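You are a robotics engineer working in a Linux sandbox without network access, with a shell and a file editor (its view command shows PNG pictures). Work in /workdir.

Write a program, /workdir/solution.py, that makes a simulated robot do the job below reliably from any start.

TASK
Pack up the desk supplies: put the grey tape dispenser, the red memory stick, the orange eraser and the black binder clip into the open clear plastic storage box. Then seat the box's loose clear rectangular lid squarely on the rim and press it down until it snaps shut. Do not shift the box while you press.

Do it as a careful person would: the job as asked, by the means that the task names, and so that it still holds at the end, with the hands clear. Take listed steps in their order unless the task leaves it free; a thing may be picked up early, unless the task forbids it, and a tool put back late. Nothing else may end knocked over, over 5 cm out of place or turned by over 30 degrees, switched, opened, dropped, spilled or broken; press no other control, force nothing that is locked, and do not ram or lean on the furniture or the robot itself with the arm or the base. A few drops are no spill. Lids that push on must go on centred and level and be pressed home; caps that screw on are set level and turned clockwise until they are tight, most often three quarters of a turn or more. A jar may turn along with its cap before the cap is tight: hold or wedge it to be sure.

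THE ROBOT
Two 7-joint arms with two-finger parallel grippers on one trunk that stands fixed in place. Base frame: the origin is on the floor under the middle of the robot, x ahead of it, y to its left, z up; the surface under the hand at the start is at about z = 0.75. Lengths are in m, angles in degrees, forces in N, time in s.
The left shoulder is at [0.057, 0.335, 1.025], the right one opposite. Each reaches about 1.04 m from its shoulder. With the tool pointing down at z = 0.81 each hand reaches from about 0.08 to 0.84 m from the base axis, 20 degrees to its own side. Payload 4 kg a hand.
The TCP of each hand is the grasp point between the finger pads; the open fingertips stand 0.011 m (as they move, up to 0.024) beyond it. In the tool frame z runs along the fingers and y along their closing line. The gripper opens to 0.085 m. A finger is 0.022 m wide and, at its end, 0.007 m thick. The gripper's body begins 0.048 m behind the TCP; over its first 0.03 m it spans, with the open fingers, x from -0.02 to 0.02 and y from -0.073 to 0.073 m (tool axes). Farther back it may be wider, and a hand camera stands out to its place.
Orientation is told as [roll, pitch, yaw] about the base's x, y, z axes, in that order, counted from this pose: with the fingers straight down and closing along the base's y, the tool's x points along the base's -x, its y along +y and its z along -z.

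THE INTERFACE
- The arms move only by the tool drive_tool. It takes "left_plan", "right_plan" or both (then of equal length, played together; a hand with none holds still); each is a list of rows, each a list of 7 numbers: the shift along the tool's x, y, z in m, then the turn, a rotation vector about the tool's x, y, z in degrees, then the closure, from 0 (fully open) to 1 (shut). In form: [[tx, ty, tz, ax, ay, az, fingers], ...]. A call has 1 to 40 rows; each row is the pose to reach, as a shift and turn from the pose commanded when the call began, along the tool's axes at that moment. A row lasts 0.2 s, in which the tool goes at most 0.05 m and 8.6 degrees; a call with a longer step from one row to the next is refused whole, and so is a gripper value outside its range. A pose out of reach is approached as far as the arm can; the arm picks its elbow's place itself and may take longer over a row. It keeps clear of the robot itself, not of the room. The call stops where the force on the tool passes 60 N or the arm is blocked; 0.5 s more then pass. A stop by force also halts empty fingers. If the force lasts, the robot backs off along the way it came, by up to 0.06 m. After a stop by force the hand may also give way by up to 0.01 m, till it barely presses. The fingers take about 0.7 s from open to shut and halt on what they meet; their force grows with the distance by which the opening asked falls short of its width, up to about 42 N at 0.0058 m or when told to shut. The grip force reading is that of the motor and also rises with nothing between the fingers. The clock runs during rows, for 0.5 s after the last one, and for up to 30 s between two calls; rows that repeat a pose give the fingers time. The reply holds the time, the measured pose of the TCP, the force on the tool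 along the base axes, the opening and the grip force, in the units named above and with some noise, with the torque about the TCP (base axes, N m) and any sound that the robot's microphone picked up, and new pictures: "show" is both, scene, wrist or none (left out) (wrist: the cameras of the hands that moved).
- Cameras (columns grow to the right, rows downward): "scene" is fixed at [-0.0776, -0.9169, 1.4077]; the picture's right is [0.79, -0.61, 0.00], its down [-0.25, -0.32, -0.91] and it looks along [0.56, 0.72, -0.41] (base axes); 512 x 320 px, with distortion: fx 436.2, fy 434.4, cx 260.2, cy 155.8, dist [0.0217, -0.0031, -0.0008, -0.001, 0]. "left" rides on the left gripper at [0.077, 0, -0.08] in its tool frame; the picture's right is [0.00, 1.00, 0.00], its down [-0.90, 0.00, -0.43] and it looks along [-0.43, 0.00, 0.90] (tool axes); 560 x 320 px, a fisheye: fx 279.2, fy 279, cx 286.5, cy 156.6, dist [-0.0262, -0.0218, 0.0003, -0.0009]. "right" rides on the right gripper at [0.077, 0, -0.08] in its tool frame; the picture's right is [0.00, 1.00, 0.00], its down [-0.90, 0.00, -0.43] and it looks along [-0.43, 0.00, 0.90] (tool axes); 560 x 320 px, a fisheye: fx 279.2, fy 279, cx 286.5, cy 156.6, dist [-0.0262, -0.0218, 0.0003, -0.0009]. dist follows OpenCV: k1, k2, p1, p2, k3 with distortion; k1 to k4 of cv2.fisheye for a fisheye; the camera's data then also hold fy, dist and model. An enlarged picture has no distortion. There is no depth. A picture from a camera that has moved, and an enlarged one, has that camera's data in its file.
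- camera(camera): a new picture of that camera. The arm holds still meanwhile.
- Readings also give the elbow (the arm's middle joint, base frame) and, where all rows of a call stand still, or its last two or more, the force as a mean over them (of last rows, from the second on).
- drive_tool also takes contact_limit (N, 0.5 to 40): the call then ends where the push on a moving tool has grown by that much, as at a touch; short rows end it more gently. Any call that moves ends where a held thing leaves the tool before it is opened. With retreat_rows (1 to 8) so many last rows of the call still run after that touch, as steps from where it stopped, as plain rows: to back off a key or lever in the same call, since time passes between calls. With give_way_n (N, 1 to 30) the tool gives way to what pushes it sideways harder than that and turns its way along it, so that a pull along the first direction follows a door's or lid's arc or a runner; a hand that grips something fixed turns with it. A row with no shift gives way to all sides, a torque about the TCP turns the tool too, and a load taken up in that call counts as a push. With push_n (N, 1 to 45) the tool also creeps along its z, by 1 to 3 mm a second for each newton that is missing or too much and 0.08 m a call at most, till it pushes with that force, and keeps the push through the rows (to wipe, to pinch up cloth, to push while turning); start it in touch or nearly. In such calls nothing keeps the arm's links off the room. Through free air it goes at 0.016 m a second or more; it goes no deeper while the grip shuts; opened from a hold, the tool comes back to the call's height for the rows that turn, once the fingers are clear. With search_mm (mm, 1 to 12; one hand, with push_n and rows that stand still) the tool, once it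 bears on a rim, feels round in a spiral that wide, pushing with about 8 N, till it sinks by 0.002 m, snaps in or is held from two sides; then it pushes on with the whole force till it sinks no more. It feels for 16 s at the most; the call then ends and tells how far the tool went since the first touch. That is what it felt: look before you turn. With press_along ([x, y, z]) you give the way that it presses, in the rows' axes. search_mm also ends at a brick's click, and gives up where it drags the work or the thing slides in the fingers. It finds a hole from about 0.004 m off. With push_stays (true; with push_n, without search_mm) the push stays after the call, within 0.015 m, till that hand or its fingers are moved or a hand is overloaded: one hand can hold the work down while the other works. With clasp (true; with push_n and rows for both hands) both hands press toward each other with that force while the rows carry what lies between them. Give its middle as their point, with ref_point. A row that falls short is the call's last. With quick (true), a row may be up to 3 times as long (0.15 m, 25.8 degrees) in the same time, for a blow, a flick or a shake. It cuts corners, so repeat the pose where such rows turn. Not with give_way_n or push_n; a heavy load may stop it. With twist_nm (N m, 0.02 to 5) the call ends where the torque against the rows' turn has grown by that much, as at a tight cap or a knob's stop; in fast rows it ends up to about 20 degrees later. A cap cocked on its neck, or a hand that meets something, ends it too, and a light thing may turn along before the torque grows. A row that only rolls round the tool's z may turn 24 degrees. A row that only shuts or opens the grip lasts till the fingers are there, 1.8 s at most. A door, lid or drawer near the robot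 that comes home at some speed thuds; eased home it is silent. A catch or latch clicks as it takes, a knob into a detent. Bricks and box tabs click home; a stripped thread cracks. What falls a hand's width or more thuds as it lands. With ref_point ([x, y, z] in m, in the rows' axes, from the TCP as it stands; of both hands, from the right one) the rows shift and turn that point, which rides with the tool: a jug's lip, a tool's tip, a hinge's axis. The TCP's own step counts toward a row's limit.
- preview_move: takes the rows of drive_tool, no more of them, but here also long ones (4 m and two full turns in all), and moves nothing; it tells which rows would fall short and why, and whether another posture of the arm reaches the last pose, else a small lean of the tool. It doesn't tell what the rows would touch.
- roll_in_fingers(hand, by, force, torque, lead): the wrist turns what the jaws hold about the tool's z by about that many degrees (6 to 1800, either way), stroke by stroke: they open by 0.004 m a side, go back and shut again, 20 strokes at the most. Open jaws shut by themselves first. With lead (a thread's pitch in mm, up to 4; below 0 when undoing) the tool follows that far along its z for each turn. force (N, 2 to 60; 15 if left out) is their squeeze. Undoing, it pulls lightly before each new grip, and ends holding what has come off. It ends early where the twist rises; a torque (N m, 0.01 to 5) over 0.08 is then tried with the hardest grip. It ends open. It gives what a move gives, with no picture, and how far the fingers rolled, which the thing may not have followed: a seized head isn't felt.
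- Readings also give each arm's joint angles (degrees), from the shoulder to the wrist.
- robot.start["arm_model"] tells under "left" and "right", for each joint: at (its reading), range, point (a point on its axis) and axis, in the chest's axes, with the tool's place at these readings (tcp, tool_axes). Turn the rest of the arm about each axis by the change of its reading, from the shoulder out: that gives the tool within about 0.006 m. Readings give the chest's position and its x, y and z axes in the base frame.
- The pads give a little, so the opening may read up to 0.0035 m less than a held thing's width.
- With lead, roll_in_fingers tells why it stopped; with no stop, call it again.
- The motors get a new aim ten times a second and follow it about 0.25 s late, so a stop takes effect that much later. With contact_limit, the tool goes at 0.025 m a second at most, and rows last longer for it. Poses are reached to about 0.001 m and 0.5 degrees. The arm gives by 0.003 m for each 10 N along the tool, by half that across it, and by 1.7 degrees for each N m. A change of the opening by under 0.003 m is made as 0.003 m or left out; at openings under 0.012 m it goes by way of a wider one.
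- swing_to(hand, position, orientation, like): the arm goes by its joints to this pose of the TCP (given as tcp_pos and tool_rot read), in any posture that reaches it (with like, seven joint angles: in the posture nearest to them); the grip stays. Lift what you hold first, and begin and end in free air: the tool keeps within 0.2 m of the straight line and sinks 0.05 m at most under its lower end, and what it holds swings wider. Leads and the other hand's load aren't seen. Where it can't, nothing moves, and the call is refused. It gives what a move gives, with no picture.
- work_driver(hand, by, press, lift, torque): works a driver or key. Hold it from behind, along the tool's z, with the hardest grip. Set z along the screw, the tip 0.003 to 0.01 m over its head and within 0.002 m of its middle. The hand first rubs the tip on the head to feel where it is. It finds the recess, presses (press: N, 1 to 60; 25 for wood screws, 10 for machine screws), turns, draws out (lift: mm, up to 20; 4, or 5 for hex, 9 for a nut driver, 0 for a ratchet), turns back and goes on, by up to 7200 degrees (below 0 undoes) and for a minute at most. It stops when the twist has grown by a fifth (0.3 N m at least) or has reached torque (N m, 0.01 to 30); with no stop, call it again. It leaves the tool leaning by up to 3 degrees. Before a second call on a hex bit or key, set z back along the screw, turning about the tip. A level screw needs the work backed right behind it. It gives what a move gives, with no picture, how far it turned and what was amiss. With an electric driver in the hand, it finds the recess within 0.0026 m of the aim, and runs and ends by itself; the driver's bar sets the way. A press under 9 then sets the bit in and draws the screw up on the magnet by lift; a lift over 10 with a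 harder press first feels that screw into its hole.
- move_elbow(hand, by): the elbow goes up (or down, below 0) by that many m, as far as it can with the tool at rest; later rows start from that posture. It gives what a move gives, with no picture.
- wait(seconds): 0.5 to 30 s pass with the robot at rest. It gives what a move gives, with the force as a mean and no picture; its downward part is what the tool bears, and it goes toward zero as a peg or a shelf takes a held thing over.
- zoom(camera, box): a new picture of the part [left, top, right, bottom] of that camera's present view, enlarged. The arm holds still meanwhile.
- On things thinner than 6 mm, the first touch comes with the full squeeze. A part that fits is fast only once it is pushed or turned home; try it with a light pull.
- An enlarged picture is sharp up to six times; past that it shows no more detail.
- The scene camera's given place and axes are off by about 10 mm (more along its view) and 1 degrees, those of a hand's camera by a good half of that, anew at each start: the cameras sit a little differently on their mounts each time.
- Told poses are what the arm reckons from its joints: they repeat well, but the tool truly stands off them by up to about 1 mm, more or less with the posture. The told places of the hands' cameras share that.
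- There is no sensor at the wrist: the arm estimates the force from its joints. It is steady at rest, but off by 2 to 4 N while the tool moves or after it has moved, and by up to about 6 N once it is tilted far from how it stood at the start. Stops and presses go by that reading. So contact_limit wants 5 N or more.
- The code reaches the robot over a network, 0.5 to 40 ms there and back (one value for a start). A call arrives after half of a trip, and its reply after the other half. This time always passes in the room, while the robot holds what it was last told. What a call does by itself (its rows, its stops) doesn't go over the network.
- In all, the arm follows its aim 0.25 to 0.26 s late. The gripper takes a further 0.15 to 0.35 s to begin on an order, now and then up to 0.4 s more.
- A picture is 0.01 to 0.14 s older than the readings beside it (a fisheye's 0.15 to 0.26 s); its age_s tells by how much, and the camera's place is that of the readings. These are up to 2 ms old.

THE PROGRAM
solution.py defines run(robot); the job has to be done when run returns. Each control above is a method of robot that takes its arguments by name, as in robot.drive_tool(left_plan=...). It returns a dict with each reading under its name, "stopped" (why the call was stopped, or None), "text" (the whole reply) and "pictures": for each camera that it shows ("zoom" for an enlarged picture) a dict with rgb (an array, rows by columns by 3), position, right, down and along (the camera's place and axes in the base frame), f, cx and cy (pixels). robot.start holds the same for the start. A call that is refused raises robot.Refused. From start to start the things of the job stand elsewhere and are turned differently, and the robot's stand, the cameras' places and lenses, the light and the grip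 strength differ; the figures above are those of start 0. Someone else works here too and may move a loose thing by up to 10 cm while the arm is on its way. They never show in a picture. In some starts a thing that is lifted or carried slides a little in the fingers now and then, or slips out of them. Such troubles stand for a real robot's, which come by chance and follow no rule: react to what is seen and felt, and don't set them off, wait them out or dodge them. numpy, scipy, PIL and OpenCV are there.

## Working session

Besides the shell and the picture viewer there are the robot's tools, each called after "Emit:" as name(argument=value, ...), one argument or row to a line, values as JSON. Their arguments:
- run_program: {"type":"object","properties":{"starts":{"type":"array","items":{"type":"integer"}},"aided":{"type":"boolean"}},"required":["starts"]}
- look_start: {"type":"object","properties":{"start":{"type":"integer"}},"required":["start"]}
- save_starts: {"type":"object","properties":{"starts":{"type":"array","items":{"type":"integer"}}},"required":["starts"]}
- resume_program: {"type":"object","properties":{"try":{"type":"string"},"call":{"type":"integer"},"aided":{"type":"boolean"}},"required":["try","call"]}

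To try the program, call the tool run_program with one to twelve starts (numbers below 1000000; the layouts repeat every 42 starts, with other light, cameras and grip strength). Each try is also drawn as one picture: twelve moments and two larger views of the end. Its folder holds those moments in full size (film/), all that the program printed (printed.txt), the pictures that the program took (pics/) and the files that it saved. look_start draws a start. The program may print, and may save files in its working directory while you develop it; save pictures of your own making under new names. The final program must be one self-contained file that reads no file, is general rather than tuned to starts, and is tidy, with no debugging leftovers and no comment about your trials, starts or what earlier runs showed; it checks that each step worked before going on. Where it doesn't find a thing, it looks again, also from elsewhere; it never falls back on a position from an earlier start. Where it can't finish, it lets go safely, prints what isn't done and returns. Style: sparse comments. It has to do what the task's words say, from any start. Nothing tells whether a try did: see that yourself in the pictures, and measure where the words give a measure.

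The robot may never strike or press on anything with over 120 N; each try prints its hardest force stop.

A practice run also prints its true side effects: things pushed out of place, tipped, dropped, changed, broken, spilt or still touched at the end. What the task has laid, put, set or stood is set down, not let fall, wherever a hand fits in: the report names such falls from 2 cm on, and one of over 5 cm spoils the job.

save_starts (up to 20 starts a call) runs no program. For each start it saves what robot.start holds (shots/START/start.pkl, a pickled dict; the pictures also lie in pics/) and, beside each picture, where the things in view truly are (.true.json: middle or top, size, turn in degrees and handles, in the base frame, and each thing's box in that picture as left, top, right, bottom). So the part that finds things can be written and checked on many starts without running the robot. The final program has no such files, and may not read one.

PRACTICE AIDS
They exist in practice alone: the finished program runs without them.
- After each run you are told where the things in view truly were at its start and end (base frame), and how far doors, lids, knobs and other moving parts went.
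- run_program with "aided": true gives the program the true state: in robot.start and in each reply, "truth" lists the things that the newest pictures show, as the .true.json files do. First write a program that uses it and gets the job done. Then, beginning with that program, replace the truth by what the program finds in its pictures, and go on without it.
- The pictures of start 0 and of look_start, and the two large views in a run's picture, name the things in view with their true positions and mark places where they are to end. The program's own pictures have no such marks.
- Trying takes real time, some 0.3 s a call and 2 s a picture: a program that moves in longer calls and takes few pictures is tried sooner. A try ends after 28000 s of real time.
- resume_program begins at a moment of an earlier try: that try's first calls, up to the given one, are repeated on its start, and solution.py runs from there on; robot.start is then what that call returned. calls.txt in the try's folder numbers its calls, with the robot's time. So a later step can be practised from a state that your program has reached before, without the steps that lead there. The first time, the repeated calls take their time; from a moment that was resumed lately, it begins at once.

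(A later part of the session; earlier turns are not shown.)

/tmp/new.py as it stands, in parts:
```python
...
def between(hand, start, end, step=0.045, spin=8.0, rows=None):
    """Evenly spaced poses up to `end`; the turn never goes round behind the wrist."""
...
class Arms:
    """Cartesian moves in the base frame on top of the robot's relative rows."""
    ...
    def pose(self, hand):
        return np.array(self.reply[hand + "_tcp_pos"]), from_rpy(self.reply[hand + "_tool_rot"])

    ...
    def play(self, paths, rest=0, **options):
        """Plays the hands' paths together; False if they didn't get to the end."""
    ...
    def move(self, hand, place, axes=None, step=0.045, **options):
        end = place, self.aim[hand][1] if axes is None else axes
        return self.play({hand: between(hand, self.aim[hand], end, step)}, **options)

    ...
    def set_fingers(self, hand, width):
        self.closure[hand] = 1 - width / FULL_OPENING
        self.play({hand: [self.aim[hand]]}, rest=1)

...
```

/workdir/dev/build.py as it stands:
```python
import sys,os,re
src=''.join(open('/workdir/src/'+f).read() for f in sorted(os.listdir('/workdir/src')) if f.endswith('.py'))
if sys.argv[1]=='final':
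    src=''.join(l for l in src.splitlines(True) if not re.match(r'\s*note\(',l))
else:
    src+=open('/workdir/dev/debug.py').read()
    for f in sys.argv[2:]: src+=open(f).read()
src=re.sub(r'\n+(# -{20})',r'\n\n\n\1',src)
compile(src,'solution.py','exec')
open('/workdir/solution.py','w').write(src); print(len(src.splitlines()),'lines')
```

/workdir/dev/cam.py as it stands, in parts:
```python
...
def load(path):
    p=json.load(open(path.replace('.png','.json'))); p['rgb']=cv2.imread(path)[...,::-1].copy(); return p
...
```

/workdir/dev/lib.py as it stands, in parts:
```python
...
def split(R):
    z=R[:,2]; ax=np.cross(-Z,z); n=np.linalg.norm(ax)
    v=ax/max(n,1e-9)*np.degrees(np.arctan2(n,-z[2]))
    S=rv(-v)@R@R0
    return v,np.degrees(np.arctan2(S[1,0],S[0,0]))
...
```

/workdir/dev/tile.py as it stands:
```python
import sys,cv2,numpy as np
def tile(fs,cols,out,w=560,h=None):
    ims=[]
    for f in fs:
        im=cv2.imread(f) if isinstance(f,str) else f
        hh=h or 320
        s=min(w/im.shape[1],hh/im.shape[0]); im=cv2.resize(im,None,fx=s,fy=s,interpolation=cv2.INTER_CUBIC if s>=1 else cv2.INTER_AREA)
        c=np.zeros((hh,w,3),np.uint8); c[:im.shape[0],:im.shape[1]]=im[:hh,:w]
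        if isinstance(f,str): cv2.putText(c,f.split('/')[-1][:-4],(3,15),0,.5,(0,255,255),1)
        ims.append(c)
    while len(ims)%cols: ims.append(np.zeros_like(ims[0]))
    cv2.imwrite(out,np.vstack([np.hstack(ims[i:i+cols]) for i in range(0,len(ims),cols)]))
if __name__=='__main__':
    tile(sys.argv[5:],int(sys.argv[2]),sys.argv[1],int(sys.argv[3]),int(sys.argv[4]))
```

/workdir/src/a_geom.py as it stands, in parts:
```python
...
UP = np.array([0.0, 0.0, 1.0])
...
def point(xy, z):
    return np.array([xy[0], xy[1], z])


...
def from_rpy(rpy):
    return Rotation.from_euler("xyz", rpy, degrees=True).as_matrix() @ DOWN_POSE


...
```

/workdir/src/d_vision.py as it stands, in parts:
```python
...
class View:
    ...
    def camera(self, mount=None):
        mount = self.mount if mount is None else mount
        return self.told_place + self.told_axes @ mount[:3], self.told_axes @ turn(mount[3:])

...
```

Emit:
run_program(
  starts=[275825,744224,283945,252088,273082,529515,413317,31771,499211,573128,230510,202639],
)

```text
start 275825: the program ran to its end; ended at 429 s after 185 calls; force stops 0; side effects: none; picture: runs/048_start275825/film.png
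truly, at the start (base frame, m): tape dispenser middle [0.698, -0.345, 0.786], turned 20.0 degrees; storage box middle [0.793, -0.102, 0.801], turned -165.0 degrees; memory stick middle [0.533, 0.178, 0.755], turned -106.0 degrees; eraser middle [0.492, -0.152, 0.756], turned -103.0 degrees; binder clip middle [0.695, 0.333, 0.758], turned -138.0 degrees
truly, at the end (base frame, m): tape dispenser middle [0.787, -0.142, 0.79], turned 14.0 degrees; storage box middle [0.793, -0.102, 0.801], turned -165.0 degrees; memory stick middle [0.864, -0.054, 0.759], turned -62.0 degrees; eraser middle [0.773, -0.075, 0.76], turned 105.0 degrees; binder clip middle [0.83, -0.065, 0.762], turned -15.0 degrees
truly, parts that move: stapler arm turns from -22 (shut) to 0 (open) degrees: -22 at the start, -22 to -22 on the way, -22 at the end; clip box lid turns from 0 (shut) to 150 (open) degrees: -0 at the start, -0 to -0 on the way, -0 at the end; clear report folder cover flap turns from 0 (shut) to 180 (open) degrees: -0 at the start, -0 to -0 on the way, -0 at the end; left cable flap turns from 0 (shut) to 100 (open) degrees: -0 at the start, -0 to -0 on the way, -0 at the end
The box is packed and shut.

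start 744224: the program ran to its end; ended at 392 s after 187 calls; force stops 0; side effects: none; picture: runs/048_start744224/film.png
truly, at the start (base frame, m): tape dispenser middle [0.541, -0.343, 0.786], turned -174.0 degrees; storage box middle [0.731, 0.005, 0.801], turned 91.0 degrees; memory stick middle [0.529, 0.385, 0.755], turned -16.0 degrees; eraser middle [0.719, -0.249, 0.756], turned 69.0 degrees; binder clip middle [0.658, 0.332, 0.758], turned 111.0 degrees
truly, at the end (base frame, m): tape dispenser middle [0.692, -0.017, 0.79], turned 91.0 degrees; storage box middle [0.73, 0.005, 0.801], turned 91.0 degrees; memory stick middle [0.754, 0.068, 0.759], turned -93.0 degrees; eraser middle [0.76, -0.027, 0.76], turned 2.0 degrees; binder clip middle [0.76, 0.019, 0.762], turned 90.0 degrees; clear report folder cover flap middle [0.643, -0.626, 0.754], turned to -0.0 degrees (shut 0.0, open 180.0); report folder middle [0.643, -0.627, 0.753], turned 90.0 degrees
truly, parts that move: clear report folder cover flap turns from 0 (shut) to 180 (open) degrees: -0 at the start, -0 to -0 on the way, -0 at the end; stapler arm turns from -22 (shut) to 0 (open) degrees: -22 at the start, -22 to -22 on the way, -22 at the end; clip box lid turns from 0 (shut) to 150 (open) degrees: -0 at the start, -0 to -0 on the way, -0 at the end; display book cover flap turns from 0 (shut) to 180 (open) degrees: -0 at the start, -0 to -0 on the way, -0 at the end
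The box is packed and shut.

start 283945: the program ran to its end; ended at 553 s after 248 calls; force stops 0; side effects: none; picture: runs/048_start283945/film.png
truly, at the start (base frame, m): tape dispenser middle [0.612, -0.324, 0.786], turned -23.0 degrees; storage box middle [0.779, -0.031, 0.801], turned -22.0 degrees; memory stick middle [0.754, 0.156, 0.755], turned 90.0 degrees; eraser middle [0.574, -0.203, 0.756], turned 1.0 degrees; binder clip middle [0.568, 0.276, 0.758], turned 137.0 degrees
truly, at the end (base frame, m): tape dispenser middle [0.749, -0.059, 0.79], turned -23.0 degrees; storage box middle [0.78, -0.03, 0.801], turned -22.0 degrees; memory stick middle [0.785, 0.001, 0.759], turned 68.0 degrees; eraser middle [0.838, -0.022, 0.76], turned 68.0 degrees; binder clip middle [0.825, -0.024, 0.774], turned 153.0 degrees
truly, parts that move: stapler arm turns from -22 (shut) to 0 (open) degrees: -22 at the start, -22 to -22 on the way, -22 at the end; clip box lid turns from 0 (shut) to 150 (open) degrees: -0 at the start, -0 to -0 on the way, -0 at the end; clear report folder cover flap turns from 0 (shut) to 180 (open) degrees: -0 at the start, -0 to -0 on the way, -0 at the end
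The box is packed and shut.

start 252088: the program ran to its end; ended at 374 s after 171 calls; force stops 0; side effects: none; picture: runs/048_start252088/film.png
truly, at the start (base frame, m): tape dispenser middle [0.686, -0.383, 0.786], turned -35.0 degrees; storage box middle [0.79, -0.05, 0.801], turned 41.0 degrees; memory stick middle [0.618, 0.122, 0.755], turned 2.0 degrees; eraser middle [0.556, -0.078, 0.756], turned 114.0 degrees; binder clip middle [0.595, 0.231, 0.758], turned 125.0 degrees
truly, at the end (base frame, m): tape dispenser middle [0.752, -0.034, 0.79], turned 43.0 degrees; storage box middle [0.791, -0.049, 0.801], turned 41.0 degrees; memory stick middle [0.865, -0.014, 0.759], turned -31.0 degrees; eraser middle [0.806, -0.076, 0.76], turned 132.0 degrees; binder clip middle [0.771, -0.11, 0.762], turned 41.0 degrees
truly, parts that move: stapler arm turns from -22 (shut) to 0 (open) degrees: -22 at the start, -22 to -22 on the way, -22 at the end; clip box lid turns from 0 (shut) to 150 (open) degrees: -0 at the start, -0 to -0 on the way, -0 at the end; clear report folder cover flap turns from 0 (shut) to 180 (open) degrees: -0 at the start, -0 to -0 on the way, -0 at the end; display book cover flap turns from 0 (shut) to 180 (open) degrees: -0 at the start, -0 to -0 on the way, -0 at the end; left cable flap turns from 0 (shut) to 100 (open) degrees: -0 at the start, -0 to -0 on the way, -0 at the end
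The box is packed and shut.

start 273082: the program ran to its end; ended at 463 s after 255 calls; force stops 0; side effects: storage box was pushed out of place; tape was dropped, not set down; tape dispenser was let fall 6 cm into its place; picture: runs/048_start273082/film.png
truly, at the start (base frame, m): tape dispenser middle [0.59, -0.418, 0.786], turned 146.0 degrees; storage box middle [0.699, -0.197, 0.801], turned 76.0 degrees; memory stick middle [0.615, 0.313, 0.755], turned -167.0 degrees; eraser middle [0.549, -0.186, 0.756], turned 45.0 degrees; binder clip middle [0.606, 0.238, 0.758], turned -56.0 degrees
truly, at the end (base frame, m): tape dispenser middle [0.66, -0.412, 0.779], turned 119.0 degrees; storage box middle [0.758, -0.253, 0.801], turned 56.0 degrees; memory stick middle [0.739, -0.246, 0.759], turned 170.0 degrees; eraser middle [0.81, -0.215, 0.76], turned -45.0 degrees; binder clip middle [0.753, -0.301, 0.762], turned 64.0 degrees
truly, parts that move: stapler arm turns from -22 (shut) to 0 (open) degrees: -22 at the start, -22 to -22 on the way, -22 at the end; clip box lid turns from 0 (shut) to 150 (open) degrees: -0 at the start, -0 to -0 on the way, -0 at the end; clear report folder cover flap turns from 0 (shut) to 180 (open) degrees: -0 at the start, -0 to -0 on the way, -0 at the end; display book cover flap turns from 0 (shut) to 180 (open) degrees: -0 at the start, -0 to -0 on the way, -0 at the end
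Stopped: the box stays open while something lies outside it
Not done: pack the tape dispenser, close the box

start 529515: the program ran to its end; ended at 430 s after 187 calls; force stops 0; side effects: none; picture: runs/048_start529515/film.png
truly, at the start (base frame, m): tape dispenser middle [0.633, -0.425, 0.786], turned -9.0 degrees; storage box middle [0.588, -0.091, 0.801], turned -3.0 degrees; memory stick middle [0.603, 0.085, 0.755], turned -19.0 degrees; eraser middle [0.558, -0.221, 0.756], turned -102.0 degrees; binder clip middle [0.522, 0.379, 0.758], turned -127.0 degrees
truly, at the end (base frame, m): tape dispenser middle [0.567, -0.123, 0.79], turned -4.0 degrees; storage box middle [0.59, -0.09, 0.801], turned -3.0 degrees; memory stick middle [0.664, -0.066, 0.759], turned -89.0 degrees; eraser middle [0.574, -0.057, 0.76], turned 87.0 degrees; binder clip middle [0.615, -0.059, 0.762], turned -3.0 degrees
truly, parts that move: stapler arm turns from -22 (shut) to 0 (open) degrees: -22 at the start, -22 to -22 on the way, -22 at the end; clip box lid turns from 0 (shut) to 150 (open) degrees: -0 at the start, -0 to -0 on the way, -0 at the end; clear report folder cover flap turns from 0 (shut) to 180 (open) degrees: -0 at the start, -0 to -0 on the way, -0 at the end; left cable flap turns from 0 (shut) to 100 (open) degrees: -0 at the start, -0 to -0 on the way, -0 at the end
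The box is packed and shut.

start 413317: the program ran to its end; ended at 408 s after 175 calls; force stops 0; side effects: none; picture: runs/048_start413317/film.png
truly, at the start (base frame, m): tape dispenser middle [0.529, -0.268, 0.786], turned 76.0 degrees; storage box middle [0.762, 0.023, 0.801], turned 23.0 degrees; memory stick middle [0.533, 0.156, 0.755], turned -77.0 degrees; eraser middle [0.599, 0.042, 0.756], turned -81.0 degrees; binder clip middle [0.695, 0.391, 0.758], turned 91.0 degrees
truly, at the end (base frame, m): tape dispenser middle [0.753, -0.018, 0.79], turned -157.0 degrees; storage box middle [0.762, 0.025, 0.801], turned 23.0 degrees; memory stick middle [0.822, 0.083, 0.759], turned -58.0 degrees; eraser middle [0.732, 0.06, 0.76], turned -158.0 degrees; binder clip middle [0.789, 0.066, 0.762], turned 21.0 degrees; clear report folder cover flap middle [0.643, -0.626, 0.754], turned to -0.0 degrees (shut 0.0, open 180.0); report folder middle [0.643, -0.627, 0.753], turned 90.0 degrees
truly, parts that move: clear report folder cover flap turns from 0 (shut) to 180 (open) degrees: -0 at the start, -0 to -0 on the way, -0 at the end; stapler arm turns from -22 (shut) to 0 (open) degrees: -22 at the start, -22 to -22 on the way, -22 at the end; clip box lid turns from 0 (shut) to 150 (open) degrees: -0 at the start, -0 to -0 on the way, -0 at the end; left cable flap turns from 0 (shut) to 100 (open) degrees: -0 at the start, -0 to -0 on the way, -0 at the end
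The box is packed and shut.

start 31771: the program ran to its end; ended at 477 s after 199 calls; force stops 0; side effects: none; picture: runs/048_start31771/film.png
truly, at the start (base frame, m): tape dispenser middle [0.701, -0.395, 0.786], turned 19.0 degrees; storage box middle [0.801, -0.068, 0.801], turned 130.0 degrees; memory stick middle [0.559, 0.313, 0.755], turned -133.0 degrees; eraser middle [0.505, -0.062, 0.756], turned 41.0 degrees; binder clip middle [0.559, 0.436, 0.758], turned -44.0 degrees
truly, at the end (base frame, m): tape dispenser middle [0.755, -0.073, 0.79], turned 131.0 degrees; storage box middle [0.8, -0.067, 0.801], turned 130.0 degrees; memory stick middle [0.831, -0.056, 0.759], turned 45.0 degrees; eraser middle [0.871, -0.107, 0.76], turned 57.0 degrees; binder clip middle [0.813, -0.025, 0.762], turned 133.0 degrees
truly, parts that move: stapler arm turns from -22 (shut) to 0 (open) degrees: -22 at the start, -22 to -22 on the way, -22 at the end; clip box lid turns from 0 (shut) to 150 (open) degrees: -0 at the start, -0 to -0 on the way, -0 at the end; clear report folder cover flap turns from 0 (shut) to 180 (open) degrees: -0 at the start, -0 to -0 on the way, -0 at the end; display book cover flap turns from 0 (shut) to 180 (open) degrees: -0 at the start, -0 to -0 on the way, -0 at the end
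The box is packed and shut.

start 499211: the program ran to its end; ended at 406 s after 191 calls; force stops 0; side effects: none; picture: runs/048_start499211/film.png
truly, at the start (base frame, m): tape dispenser middle [0.664, -0.358, 0.786], turned 172.0 degrees; storage box middle [0.84, -0.111, 0.801], turned -138.0 degrees; memory stick middle [0.677, 0.106, 0.755], turned 163.0 degrees; eraser middle [0.614, -0.102, 0.756], turned 112.0 degrees; binder clip middle [0.718, 0.213, 0.758], turned 105.0 degrees
truly, at the end (base frame, m): tape dispenser middle [0.797, -0.1, 0.79], turned -139.0 degrees; storage box middle [0.84, -0.109, 0.801], turned -138.0 degrees; memory stick middle [0.855, -0.138, 0.759], turned 132.0 degrees; eraser middle [0.92, -0.076, 0.76], turned 145.0 degrees; binder clip middle [0.902, -0.096, 0.762], turned 40.0 degrees
truly, parts that move: stapler arm turns from -22 (shut) to 0 (open) degrees: -22 at the start, -22 to -22 on the way, -22 at the end; clip box lid turns from 0 (shut) to 150 (open) degrees: -0 at the start, -0 to -0 on the way, -0 at the end; clear report folder cover flap turns from 0 (shut) to 180 (open) degrees: -0 at the start, -0 to -0 on the way, -0 at the end
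The box is packed and shut.

start 573128: the program ran to its end; ended at 467 s after 200 calls; force stops 0; side effects: none; picture: runs/048_start573128/film.png
truly, at the start (base frame, m): tape dispenser middle [0.563, -0.372, 0.786], turned -85.0 degrees; storage box middle [0.799, -0.07, 0.801], turned 143.0 degrees; memory stick middle [0.53, 0.29, 0.755], turned -137.0 degrees; eraser middle [0.533, -0.19, 0.756], turned -20.0 degrees; binder clip middle [0.579, 0.179, 0.758], turned -54.0 degrees
truly, at the end (base frame, m): tape dispenser middle [0.762, -0.09, 0.79], turned 144.0 degrees; storage box middle [0.799, -0.07, 0.801], turned 143.0 degrees; memory stick middle [0.84, -0.063, 0.759], turned -125.0 degrees; eraser middle [0.813, -0.04, 0.76], turned 60.0 degrees; binder clip middle [0.883, -0.093, 0.762], turned -48.0 degrees
truly, parts that move: stapler arm turns from -22 (shut) to 0 (open) degrees: -22 at the start, -22 to -22 on the way, -22 at the end; clip box lid turns from 0 (shut) to 150 (open) degrees: -0 at the start, -0 to -0 on the way, -0 at the end; clear report folder cover flap turns from 0 (shut) to 180 (open) degrees: -0 at the start, -0 to -0 on the way, -0 at the end
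The box is packed and shut.

start 230510: the program ran to its end; ended at 399 s after 180 calls; force stops 0; side effects: none; picture: runs/048_start230510/film.png
truly, at the start (base frame, m): tape dispenser middle [0.543, -0.511, 0.786], turned -40.0 degrees; storage box middle [0.768, -0.08, 0.801], turned -2.0 degrees; memory stick middle [0.698, 0.136, 0.755], turned -119.0 degrees; eraser middle [0.572, -0.223, 0.756], turned 113.0 degrees; binder clip middle [0.53, 0.159, 0.758], turned -105.0 degrees
truly, at the end (base frame, m): tape dispenser middle [0.748, -0.117, 0.79], turned -3.0 degrees; storage box middle [0.768, -0.08, 0.801], turned -2.0 degrees; memory stick middle [0.829, -0.054, 0.759], turned -101.0 degrees; eraser middle [0.77, -0.047, 0.76], turned -94.0 degrees; binder clip middle [0.735, -0.043, 0.762], turned 159.0 degrees
truly, parts that move: stapler arm turns from -22 (shut) to 0 (open) degrees: -22 at the start, -22 to -22 on the way, -22 at the end; clip box lid turns from 0 (shut) to 150 (open) degrees: -0 at the start, -0 to -0 on the way, -0 at the end; clear report folder cover flap turns from 0 (shut) to 180 (open) degrees: -0 at the start, -0 to -0 on the way, -0 at the end; display book cover flap turns from 0 (shut) to 180 (open) degrees: -0 at the start, -0 to -0 on the way, -0 at the end; left cable flap turns from 0 (shut) to 100 (open) degrees: -0 at the start, -0 to -0 on the way, -0 at the end
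The box is packed and shut.

start 202639: the program ran to its end; ended at 427 s after 190 calls; force stops 0; side effects: none; picture: runs/048_start202639/film.png
truly, at the start (base frame, m): tape dispenser middle [0.561, -0.399, 0.786], turned 123.0 degrees; storage box middle [0.701, -0.129, 0.801], turned -91.0 degrees; memory stick middle [0.699, 0.133, 0.755], turned 87.0 degrees; eraser middle [0.511, -0.133, 0.756], turned -82.0 degrees; binder clip middle [0.569, 0.155, 0.758], turned 101.0 degrees
truly, at the end (base frame, m): tape dispenser middle [0.665, -0.152, 0.79], turned -91.0 degrees; storage box middle [0.702, -0.128, 0.801], turned -91.0 degrees; memory stick middle [0.737, -0.064, 0.759], turned -94.0 degrees; eraser middle [0.736, -0.161, 0.76], turned -92.0 degrees; binder clip middle [0.731, -0.136, 0.772], turned 80.0 degrees
truly, parts that move: stapler arm turns from -22 (shut) to 0 (open) degrees: -22 at the start, -22 to -22 on the way, -22 at the end; clip box lid turns from 0 (shut) to 150 (open) degrees: -0 at the start, -0 to -0 on the way, -0 at the end; clear report folder cover flap turns from 0 (shut) to 180 (open) degrees: -0 at the start, -0 to -0 on the way, -0 at the end; display book cover flap turns from 0 (shut) to 180 (open) degrees: -0 at the start, -0 to -0 on the way, -0 at the end
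The box is packed and shut.
```

```bash
cd /workdir/runs/048_start273082; ls; ls pics | grep png | head -40 | tr '\n' ' '; sed -n 28,75p calls.txt | cut -c1-170
```

```text
calls.txt
film
film.png
pics
printed.txt
solution.py
000_left.png 000_right.png 000_scene.png 006_left.png 008_left.png 011_left.png 013_left.png 016_left.png 018_left.png 022_right.png 024_right.png 027_right.png 029_right.png 032_right.png 034_right.png 037_right.png 039_right.png 046_right.png 049_right.png 051_right.png 057_right.png 061_right.png 074_right.png 076_right.png 078_right.png 081_right.png 083_right.png 085_right.png 088_right.png 090_right.png 093_right.png 095_right.png 099_left.png 101_left.png 105_right.png 107_right.png 109_right.png 113_left.png 115_left.png 119_right.png 28 57.4 s drive_tool
29 57.4 s camera
30 60.7 s drive_tool
31 60.7 s camera
32 62.3 s drive_tool
33 68.1 s drive_tool
34 69.1 s drive_tool
35 70.8 s drive_tool
36 73.0 s drive_tool
37 73.0 s camera
38 75.8 s drive_tool
39 75.9 s camera
40 80.6 s drive_tool
41 80.6 s camera
42 82.2 s drive_tool
43 87.8 s drive_tool
44 89.9 s drive_tool
45 89.9 s camera
46 91.8 s drive_tool
47 96.4 s drive_tool
48 96.4 s camera
49 97.7 s drive_tool
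50 98.4 s drive_tool
51 99.1 s drive_tool
52 103.7 s drive_tool
53 104.8 s drive_tool
54 105.6 s drive_tool
55 106.8 s drive_tool
56 108.1 s drive_tool
57 109.0 s drive_tool
58 111.6 s drive_tool
59 111.6 s camera
60 113.1 s drive_tool
61 113.1 s camera
62 115.0 s drive_tool
63 115.0 s camera
64 117.5 s drive_tool
65 117.5 s camera
66 120.0 s drive_tool
67 120.0 s camera
68 122.7 s drive_tool
69 122.7 s camera
70 125.2 s drive_tool
71 125.2 s camera
72 128.8 s drive_tool
73 128.9 s camera
74 131.9 s drive_tool
75 132.0 s camera
```

View /workdir/runs/048_start273082/film.png

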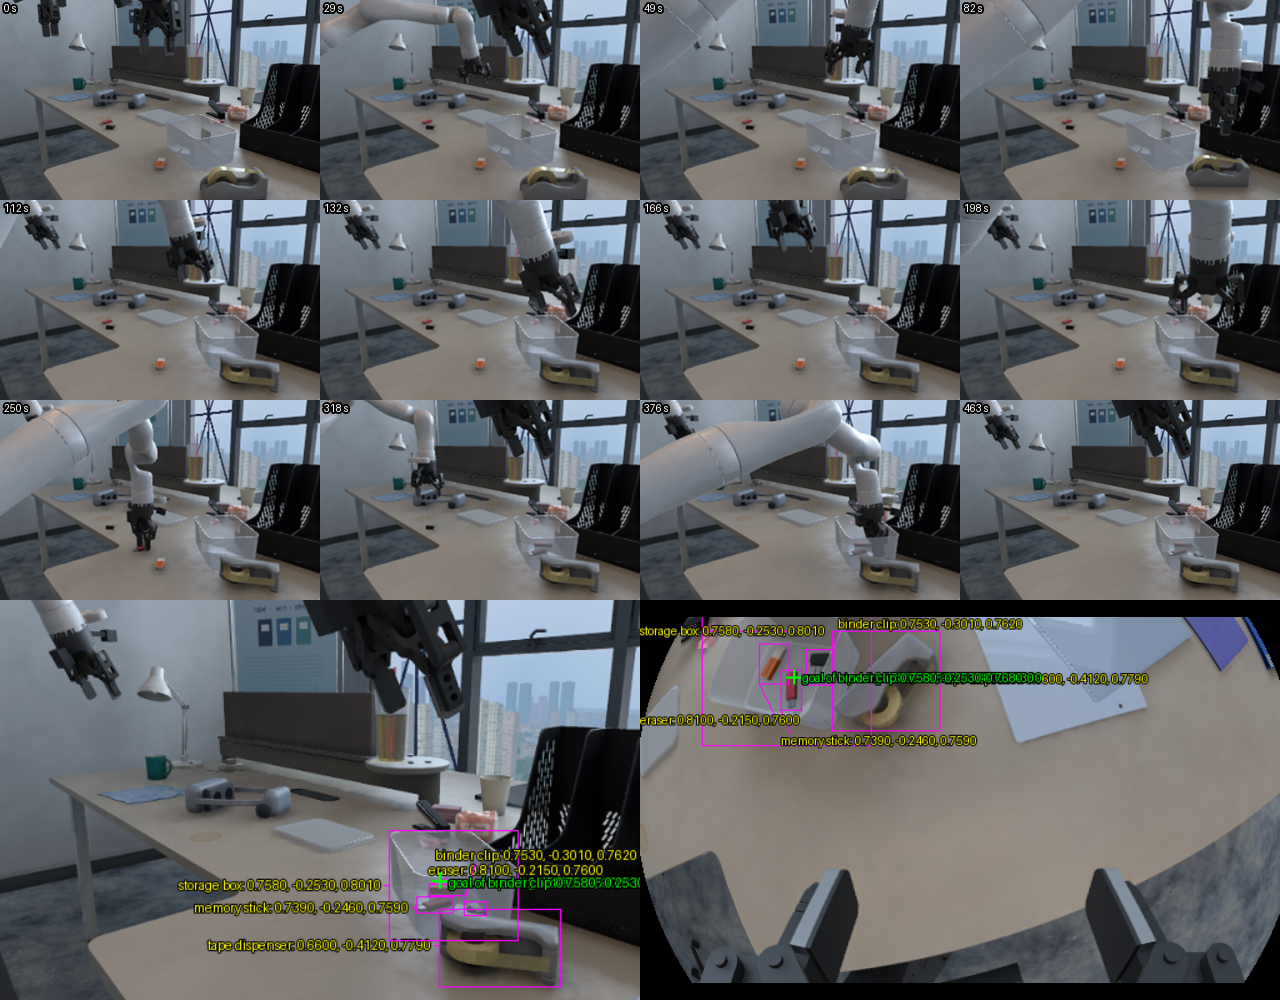

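```bash
cd /workdir/runs/048_start273082/pics; python /workdir/dev/tile.py /workdir/viz/p.png 3 560 320 039_right.png 046_right.png 049_right.png 051_right.png 057_right.png 061_right.png 074_right.png 076_right.png; for f in 051 057 061; do python -c "
import json; d=json.load(open('${f}_right.json')); print({k:d[k] for k in d if k in ('position','along','down')})"; done
```

```text
{'position': [0.7476, -0.4711, 0.9897], 'down': [-0.68, 0.5892, 0.4366], 'along': [-0.3288, 0.2873, -0.8997]}
{'position': [0.7468, -0.4717, 0.8617], 'down': [-0.679, 0.5876, 0.4402], 'along': [-0.3313, 0.2898, -0.898]}
{'position': [0.7121, -0.1447, 0.9918], 'down': [-0.2109, -0.8727, 0.4403], 'along': [-0.1009, -0.4286, -0.8978]}
```

View /workdir/viz/p.png

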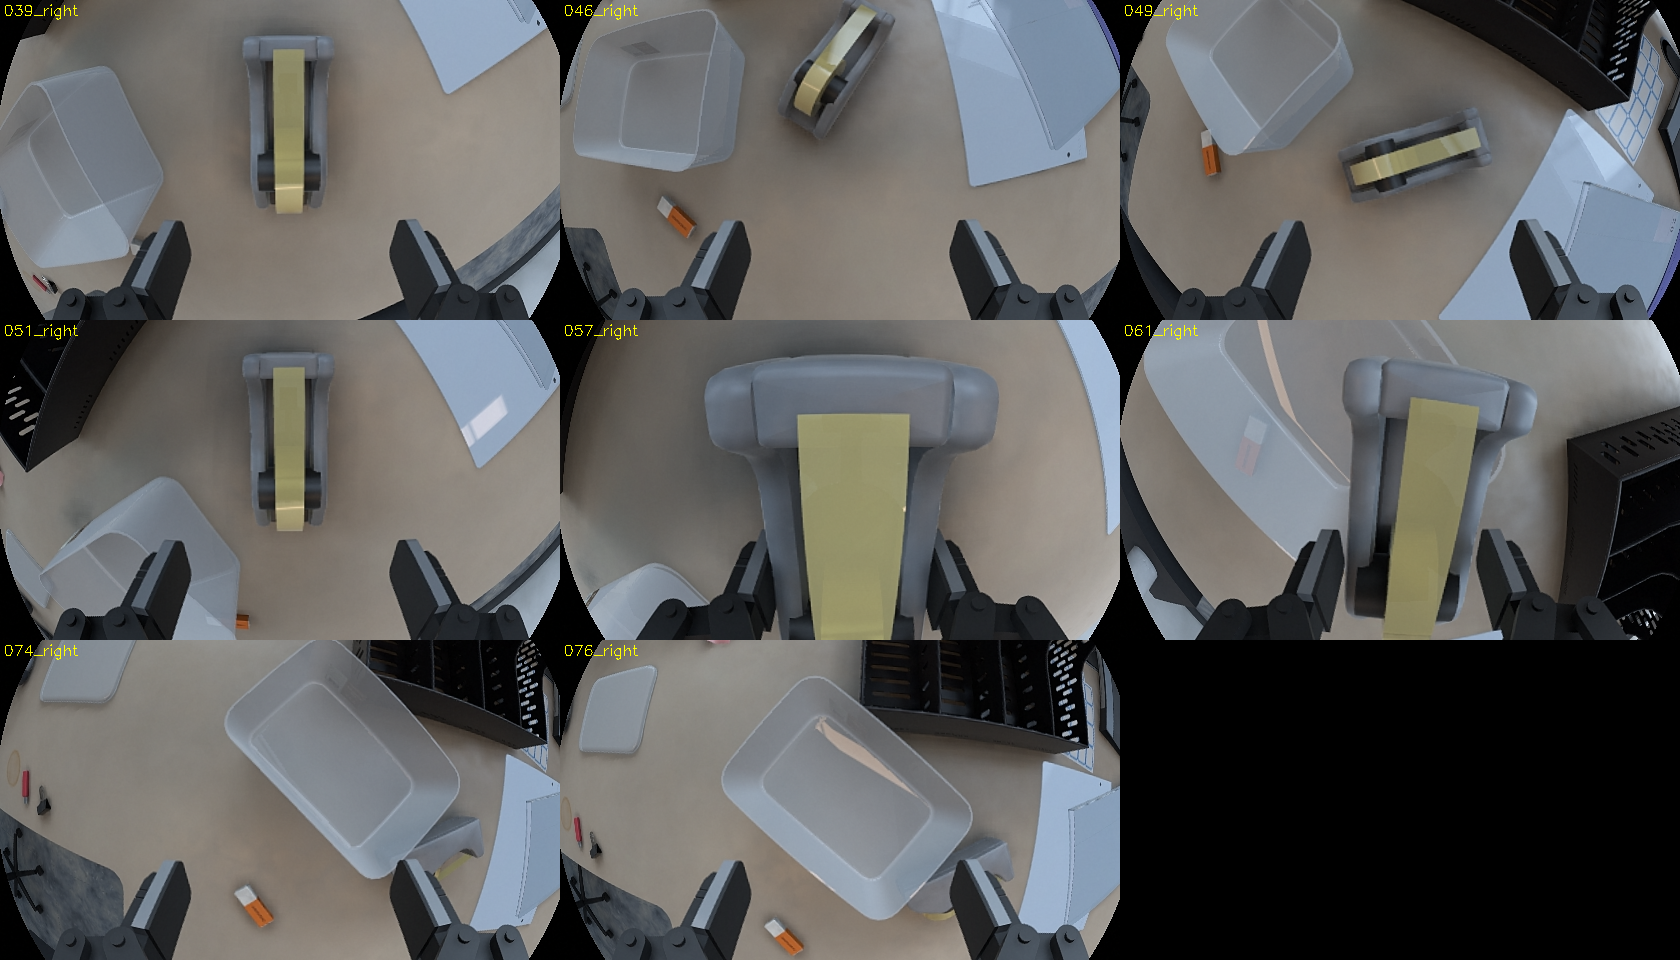

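```bash
cd /workdir; cat > solution.py <<'E'
from PIL import Image
def show(r):
    print([l for l in r['text'].split('\n') if not l.startswith(('left_','chest','right_elbow'))])
    for t in r.get('truth') or []:
        if t['name'] in ('tape dispenser','storage box'): print(t['name'],t['centre'],t['yaw'],t.get('tilt'),t.get('foot_top_z'))
def run(robot):
    show(robot.start)
    r=robot.camera(camera='scene'); Image.fromarray(r['pictures']['scene']['rgb']).save('my_scene.png')
    r=robot.camera(camera='right'); Image.fromarray(r['pictures']['right']['rgb']).save('my_right.png')
    show(robot.wait(seconds=0.5))
E
```

```text
(no output)
```

Emit:
resume_program(
  try="048_start273082",
  call=46,
  aided=true,
)

```text
start 273082: the program ran to its end; ended at 93 s after 3 calls; force stops 0; side effects: tape is still touched; picture: runs/049_start273082/film.png
truly, at the start (base frame, m): tape dispenser middle [0.59, -0.418, 0.786], turned 146.0 degrees; storage box middle [0.699, -0.197, 0.801], turned 76.0 degrees; memory stick middle [0.615, 0.313, 0.755], turned -167.0 degrees; eraser middle [0.549, -0.186, 0.756], turned 45.0 degrees; binder clip middle [0.606, 0.238, 0.758], turned -56.0 degrees
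truly, at the end (base frame, m): tape dispenser middle [0.689, -0.421, 0.913], turned 140.0 degrees; storage box middle [0.699, -0.197, 0.801], turned 76.0 degrees; memory stick middle [0.615, 0.313, 0.755], turned -167.0 degrees; eraser middle [0.549, -0.186, 0.756], turned 45.0 degrees; binder clip middle [0.606, 0.238, 0.758], turned -56.0 degrees; clear report folder cover flap middle [0.693, -0.676, 0.754], turned to -0.0 degrees (shut 0.0, open 180.0); report folder middle [0.693, -0.677, 0.753], turned 90.0 degrees; file rack middle [0.993, -0.414, 0.891], turned -86.0 degrees; sticky label middle [0.897, -0.649, 0.751], turned -99.0 degrees; sticky label middle [0.893, -0.676, 0.751], turned -99.0 degrees; sticky label middle [0.888, -0.703, 0.751], turned -99.0 degrees; sticky label middle [0.939, -0.683, 0.751], turned -99.0 degrees; label sheet middle [0.964, -0.673, 0.751], turned -99.0 degrees; sticky label middle [0.934, -0.71, 0.751], turned -99.0 degrees; display book cover flap middle [0.716, -0.813, 0.768], turned to -0.0 degrees (shut 0.0, open 180.0); display book middle [0.718, -0.812, 0.764], turned -162.0 degrees
truly, parts that move: stapler arm turns from -22 (shut) to 0 (open) degrees: -22 at the start, -22 to -22 on the way, -22 at the end; clip box lid turns from 0 (shut) to 150 (open) degrees: -0 at the start, -0 to -0 on the way, -0 at the end; clear report folder cover flap turns from 0 (shut) to 180 (open) degrees: -0 at the start, -0 to -0 on the way, -0 at the end; display book cover flap turns from 0 (shut) to 180 (open) degrees: -0 at the start, -0 to -0 on the way, -0 at the end
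['t: 91.8', 'right_tcp_pos: [0.6893, -0.4215, 0.91]', 'right_tool_rot: [-0.1, -0.8, 139.1]', 'right_ft_force: [-2.4, 1.5, -7.2]', 'right_moment: [-0.14, -0.46, -0.07]', 'right_width: 0.058', 'right_grasp_force: 43.2', 'right_joint angles: [-8.9, 52.0, -0.8, 49.9, 0.1, 78.7, -32.5]', "right joints allow a turn about the tool's z of: [160.0, -230.0]"]
tape dispenser [0.689, -0.421, 0.913] 140.0 0 [0.877, 0.949]
storage box [0.699, -0.197, 0.801] 76.0 0 [0.75, 0.852]
['t: 93.2', 'right_tcp_pos: [0.6895, -0.4214, 0.9098]', 'right_tool_rot: [-0.1, -0.7, 139.1]', 'right_ft_force: [-2.1, -0.1, -6.7]', 'right_mean force: [-2.07, 0.04, -6.73]', 'right_moment: [0.15, -0.49, -0.05]', 'right_width: 0.058', 'right_grasp_force: 43.9', 'right_joint angles: [-8.9, 52.0, -0.8, 50.0, 0.1, 78.6, -32.5]']
tape dispenser [0.689, -0.421, 0.913] 140.0 0 [0.877, 0.949]
storage box [0.699, -0.197, 0.801] 76.0 0 [0.75, 0.852]
```

Emit:
resume_program(
  try="048_start273082",
  call=47,
  aided=true,
)

```text
start 273082: the program ran to its end; ended at 98 s after 3 calls; force stops 0; side effects: storage box was pushed out of place; tape is still touched; picture: runs/050_start273082/film.png
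truly, at the start (base frame, m): tape dispenser middle [0.59, -0.418, 0.786], turned 146.0 degrees; storage box middle [0.699, -0.197, 0.801], turned 76.0 degrees; memory stick middle [0.615, 0.313, 0.755], turned -167.0 degrees; eraser middle [0.549, -0.186, 0.756], turned 45.0 degrees; binder clip middle [0.606, 0.238, 0.758], turned -56.0 degrees
truly, at the end (base frame, m): tape dispenser middle [0.694, -0.223, 0.888], turned -111.0 degrees; storage box middle [0.642, -0.141, 0.801], turned 113.0 degrees; memory stick middle [0.615, 0.313, 0.755], turned -167.0 degrees; eraser middle [0.548, -0.187, 0.756], turned 46.0 degrees; binder clip middle [0.606, 0.238, 0.758], turned -56.0 degrees; file rack middle [0.993, -0.414, 0.891], turned -86.0 degrees; torn wrapper middle [1.016, -0.015, 0.757], its own corners [[0.978, -0.04, 0.751], [1.045, -0.04, 0.767], [1.054, 0.01, 0.753], [0.985, 0.013, 0.77]], 89% lying open
truly, parts that move: clear report folder cover flap turns from 0 (shut) to 180 (open) degrees: -0 at the start, -0 to -0 on the way, -0 at the end
['t: 96.4', 'right_tcp_pos: [0.6944, -0.2205, 0.9133]', 'right_tool_rot: [0.1, -0.6, -103.5]', 'right_ft_force: [0.4, -2.1, 4.1]', 'right_mean force: [0.41, -1.66, 3.75]', 'right_moment: [-0.04, -0.35, -0.08]', 'right_width: 0.0588', 'right_grasp_force: 44.3', 'right_joint angles: [2.1, 54.8, -22.9, 46.9, 19.4, 81.3, 57.6]', "right joints allow a turn about the tool's z of: [250.0, -130.0]"]
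tape dispenser [0.694, -0.224, 0.888] -111.0 0 [0.852, 0.924]
storage box [0.642, -0.141, 0.801] 113.0 0 [0.75, 0.852]
['t: 97.7', 'right_tcp_pos: [0.6944, -0.2204, 0.9133]', 'right_tool_rot: [0.1, -0.6, -103.5]', 'right_ft_force: [0.3, -1.9, 4.0]', 'right_mean force: [0.34, -1.98, 4.12]', 'right_moment: [-0.05, -0.37, -0.04]', 'right_width: 0.0588', 'right_grasp_force: 43.7', 'right_joint angles: [2.1, 54.8, -22.9, 46.9, 19.4, 81.2, 57.6]']
tape dispenser [0.694, -0.223, 0.888] -111.0 0 [0.852, 0.924]
storage box [0.642, -0.141, 0.801] 113.0 0 [0.75, 0.852]
```

```bash
cd /workdir; python - <<'E'
from PIL import Image
a=[Image.open(f'runs/{r}_start273082/my_scene.png').crop((280,90,512,320)).resize((696,690),Image.LANCZOS) for r in ('049','050')]
im=Image.new('RGB',(1392,690)); im.paste(a[0],(0,0)); im.paste(a[1],(696,0)); im.save('viz/p.png')
E
cat > dev/x_slide.py <<'E'

def run(robot):
    arms=Arms(robot); arms.closure['right']=1.0
    end=(np.array([0.6944,-0.2205,0.912]),from_rpy([0.1,-0.6,-103.5]))
    poses=between('right',arms.aim['right'],end)
    print(len(poses))
    for k in range(0,len(poses),2):
        arms.play({'right':poses[k:k+2]},show='wrist')
        r=arms.reply; T={t['name']:t for t in r['truth']}
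        t=T['tape dispenser']; b=T.get('storage box',{})
        print(r['t'],r['right_tcp_pos'],r['right_tool_rot'][2],r['right_width'],r['right_ft_force'][2],t['centre'],t['yaw'],t.get('tilt'),t['foot_top_z'],b.get('centre'),r['stopped'])
E
python dev/build.py dev dev/x_slide.py
```

```text
1719 lines
```

View /workdir/viz/p.png

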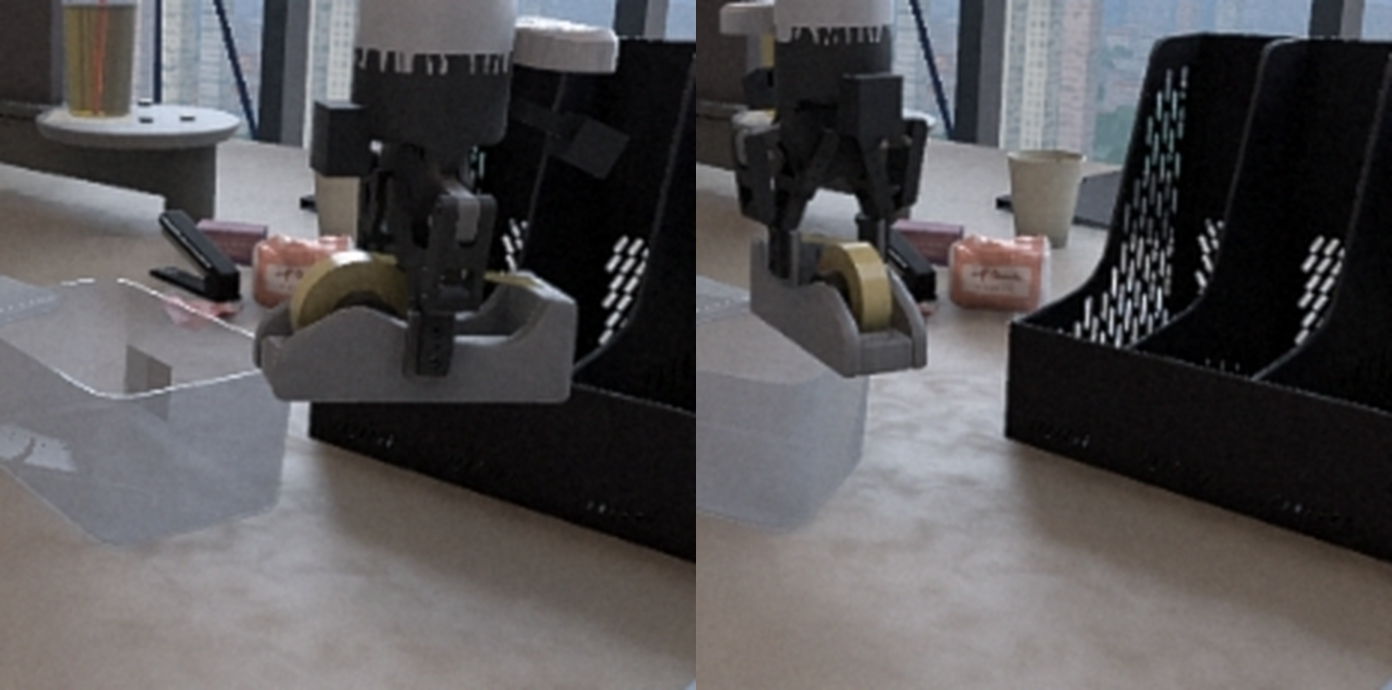

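Emit:
resume_program(
  try="048_start273082",
  call=46,
  aided=true,
)

```text
start 273082: the program ran to its end; ended at 101 s after 9 calls; force stops 0; side effects: storage box was pushed out of place; tape is still touched; picture: runs/051_start273082/film.png
truly, at the start (base frame, m): tape dispenser middle [0.59, -0.418, 0.786], turned 146.0 degrees; storage box middle [0.699, -0.197, 0.801], turned 76.0 degrees; memory stick middle [0.615, 0.313, 0.755], turned -167.0 degrees; eraser middle [0.549, -0.186, 0.756], turned 45.0 degrees; binder clip middle [0.606, 0.238, 0.758], turned -56.0 degrees
truly, at the end (base frame, m): tape dispenser middle [0.694, -0.221, 0.888], turned -103.0 degrees; storage box middle [0.621, -0.144, 0.801], turned 123.0 degrees; memory stick middle [0.615, 0.313, 0.755], turned -167.0 degrees; eraser middle [0.53, -0.195, 0.756], turned 47.0 degrees; binder clip middle [0.606, 0.238, 0.758], turned -56.0 degrees; file rack middle [0.993, -0.414, 0.891], turned -86.0 degrees; torn wrapper middle [1.016, -0.015, 0.757], its own corners [[0.978, -0.04, 0.751], [1.045, -0.04, 0.767], [1.054, 0.01, 0.753], [0.985, 0.013, 0.77]], 89% lying open
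truly, parts that move: clear report folder cover flap turns from 0 (shut) to 180 (open) degrees: -0 at the start, -0 to -0 on the way, -0 at the end; display book cover flap turns from 0 (shut) to 180 (open) degrees: -0 at the start, -0 to -0 on the way, -0 at the end
17
92.8 [0.6898, -0.3978, 0.9103] 152.7 0.058 -7.9 [0.689, -0.397, 0.913] 153.0 0 [0.877, 0.949] [0.699, -0.197, 0.801] None
93.8 [0.6903, -0.3742, 0.9107] 166.4 0.058 -7.2 [0.69, -0.374, 0.914] 167.0 0 [0.877, 0.95] [0.699, -0.197, 0.801] None
94.8 [0.691, -0.3498, 0.9107] -179.5 0.058 -6.6 [0.69, -0.349, 0.914] -179.0 0 [0.877, 0.95] [0.699, -0.197, 0.801] None
95.7 [0.6924, -0.3272, 0.9104] -166.1 0.058 -5.7 [0.692, -0.327, 0.913] -166.0 0 [0.877, 0.95] [0.699, -0.197, 0.801] None
97.8 [0.6927, -0.3027, 0.9145] -151.8 0.058 1.2 [0.692, -0.303, 0.888] -151.0 0 [0.852, 0.924] [0.699, -0.197, 0.801] None
98.7 [0.693, -0.2812, 0.9144] -138.6 0.058 1.8 [0.692, -0.282, 0.888] -138.0 0 [0.852, 0.924] [0.675, -0.177, 0.801] None
99.7 [0.6936, -0.2557, 0.9143] -124.3 0.058 2.5 [0.693, -0.256, 0.888] -124.0 0 [0.852, 0.924] [0.651, -0.159, 0.801] None
100.6 [0.6945, -0.2327, 0.9144] -110.9 0.058 3.3 [0.694, -0.233, 0.888] -110.0 0 [0.852, 0.924] [0.63, -0.149, 0.801] None
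101.3 [0.6946, -0.2197, 0.9143] -104.0 0.058 3.1 [0.694, -0.221, 0.888] -103.0 0 [0.852, 0.924] [0.621, -0.144, 0.801] None
```

```bash
cd /workdir; cat > dev/x_slide.py <<'E'

def run(robot):
    arms=Arms(robot); arms.closure['right']=1.0
    def show(tag):
        r=arms.reply; T={t['name']:t for t in r['truth']}
        t=T['tape dispenser']; b=T.get('storage box',{})
        print(tag,r['t'],r['right_tcp_pos'],r['right_tool_rot'][2],r['right_width'],r['right_ft_force'],t['centre'],t['yaw'],t.get('tilt'),t['foot_top_z'],b.get('centre'),b.get('yaw'),r['stopped'])
    end=(np.array([0.6944,-0.2205,0.912]),from_rpy([0.1,-0.6,-103.5]))
    arms.move('right',*end,contact_limit=5,show='wrist'); show('guarded')
    arms.move('right',arms.pose('right')[0]+0.03*UP,step=0.01,show='wrist'); show('up')
    arms.move('right',end[0]+0.03*UP,end[1],contact_limit=5,show='wrist'); show('on')
    arms.move('right',point(end[0],0.785),step=0.01,contact_limit=10,show='wrist'); show('down')
    arms.set_fingers('right',0.067); arms.move('right',end[0],step=0.02,show='wrist'); show('out')
E
python dev/build.py dev dev/x_slide.py
python - <<'E'
import glob,re
for f in sorted(glob.glob('/workdir/runs/0[34]*/log.txt')):
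    if f.split('/')[3]<'035': continue
    for l in open(f):
        m=re.search(r'TRUE tape dispenser \[\S+ \S+ (\S+)\] \S+ tilt (\S+) \[(\S+),',l)
        if m and float(m[1])>0.86 and (float(m[3])<0.873): print(f.split('/')[3],l.strip()[:110])
E
```

```text
1721 lines
035_start5 #55 t101    TRUE tape dispenser [0.695, -0.252, 0.906] 127 tilt 0 [0.87, 0.942]
035_start5 #56 t103    TRUE tape dispenser [0.696, -0.023, 0.906] 149 tilt 0 [0.869, 0.942]
036_start17 #46 t92    TRUE tape dispenser [0.555, 0.019, 0.905] -9 tilt 0 [0.868, 0.941]
036_start18 #46 t88    TRUE tape dispenser [0.711, -0.043, 0.907] -25 tilt 2 [0.869, 0.945]
037_start21 #57 t109    TRUE tape dispenser [0.562, -0.092, 0.899] 176 tilt 2 [0.861, 0.937]
038_start47 #36 t77    TRUE tape dispenser [0.695, -0.02, 0.908] -31 tilt 1 [0.871, 0.945]
038_start48 #36 t76    TRUE tape dispenser [0.726, -0.01, 0.914] 144 tilt 4 [0.872, 0.956]
038_start50 #36 t76    TRUE tape dispenser [0.823, -0.122, 0.911] 87 tilt 17 [0.864, 0.959]
039_start63 #54 t114    TRUE tape dispenser [0.597, -0.09, 0.905] -3 tilt 3 [0.867, 0.942]
043_start92 #36 t70    TRUE tape dispenser [0.545, -0.348, 0.909] -161 tilt 3 [0.871, 0.946]
046_start114 #37 t75    TRUE tape dispenser [0.658, -0.181, 0.908] 5 tilt 1 [0.871, 0.945]
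046_start125 #37 t72    TRUE tape dispenser [0.819, -0.133, 0.909] -138 tilt 4 [0.867, 0.95]
046_start134 #37 t74    TRUE tape dispenser [0.824, -0.122, 0.92] 85 tilt 17 [0.871, 0.969]
046_start74 #37 t74    TRUE tape dispenser [0.671, -0.055, 0.907] 81 tilt 1 [0.87, 0.945]
047_start116 #37 t74    TRUE tape dispenser [0.674, -0.051, 0.908] -99 tilt 1 [0.872, 0.945]
```

Emit:
resume_program(
  try="048_start273082",
  call=46,
  aided=true,
)

```text
start 273082: the program ran to its end; ended at 111 s after 6 calls; force stops 0; side effects: none; picture: runs/052_start273082/film.png
truly, at the start (base frame, m): tape dispenser middle [0.59, -0.418, 0.786], turned 146.0 degrees; storage box middle [0.699, -0.197, 0.801], turned 76.0 degrees; memory stick middle [0.615, 0.313, 0.755], turned -167.0 degrees; eraser middle [0.549, -0.186, 0.756], turned 45.0 degrees; binder clip middle [0.606, 0.238, 0.758], turned -56.0 degrees
truly, at the end (base frame, m): tape dispenser middle [0.693, -0.221, 0.79], turned -101.0 degrees; storage box middle [0.698, -0.193, 0.801], turned 76.0 degrees; memory stick middle [0.615, 0.313, 0.755], turned -167.0 degrees; eraser middle [0.549, -0.186, 0.756], turned 45.0 degrees; binder clip middle [0.606, 0.238, 0.758], turned -56.0 degrees; file rack middle [0.993, -0.414, 0.891], turned -86.0 degrees; torn wrapper middle [1.016, -0.015, 0.757], its own corners [[0.978, -0.04, 0.751], [1.045, -0.04, 0.767], [1.054, 0.01, 0.753], [0.985, 0.013, 0.77]], 89% lying open
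truly, parts that move: clear report folder cover flap turns from 0 (shut) to 180 (open) degrees: -0 at the start, -0 to -0 on the way, -0 at the end
guarded 97.5 [0.6924, -0.3018, 0.9135] -150.9 0.0592 [-0.3, 0.0, -1.0] [0.691, -0.302, 0.888] -148.0 0 [0.852, 0.924] [0.697, -0.197, 0.801] 76.0 stopped in row 11 (right hand): the force on the tool changed by as much as was asked; the commanded pose now lies on the row's line, as far along as the tool got
up 98.9 [0.6921, -0.301, 0.9412] -150.7 0.0584 [0.6, 0.6, -7.2] [0.691, -0.301, 0.915] -148.0 0 [0.879, 0.951] [0.697, -0.195, 0.801] 76.0 None
on 102.7 [0.6946, -0.2195, 0.9391] -103.5 0.058 [-0.4, 1.3, -7.1] [0.694, -0.221, 0.912] -101.0 3 [0.871, 0.952] [0.697, -0.195, 0.801] 76.0 None
down 108.7 [0.6946, -0.2205, 0.8168] -103.5 0.058 [1.0, -0.9, -5.6] [0.694, -0.221, 0.79] -101.0 0 [0.754, 0.826] [0.698, -0.193, 0.801] 76.0 stopped in row 14 (right hand): the force on the tool changed by as much as was asked; the commanded pose now lies on the row's line, as far along as the tool got
out 111.3 [0.6933, -0.2193, 0.9125] -103.5 0.0676 [0.8, 1.7, -0.7] [0.693, -0.221, 0.79] -101.0 0 [0.754, 0.826] [0.698, -0.193, 0.801] 76.0 None
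```

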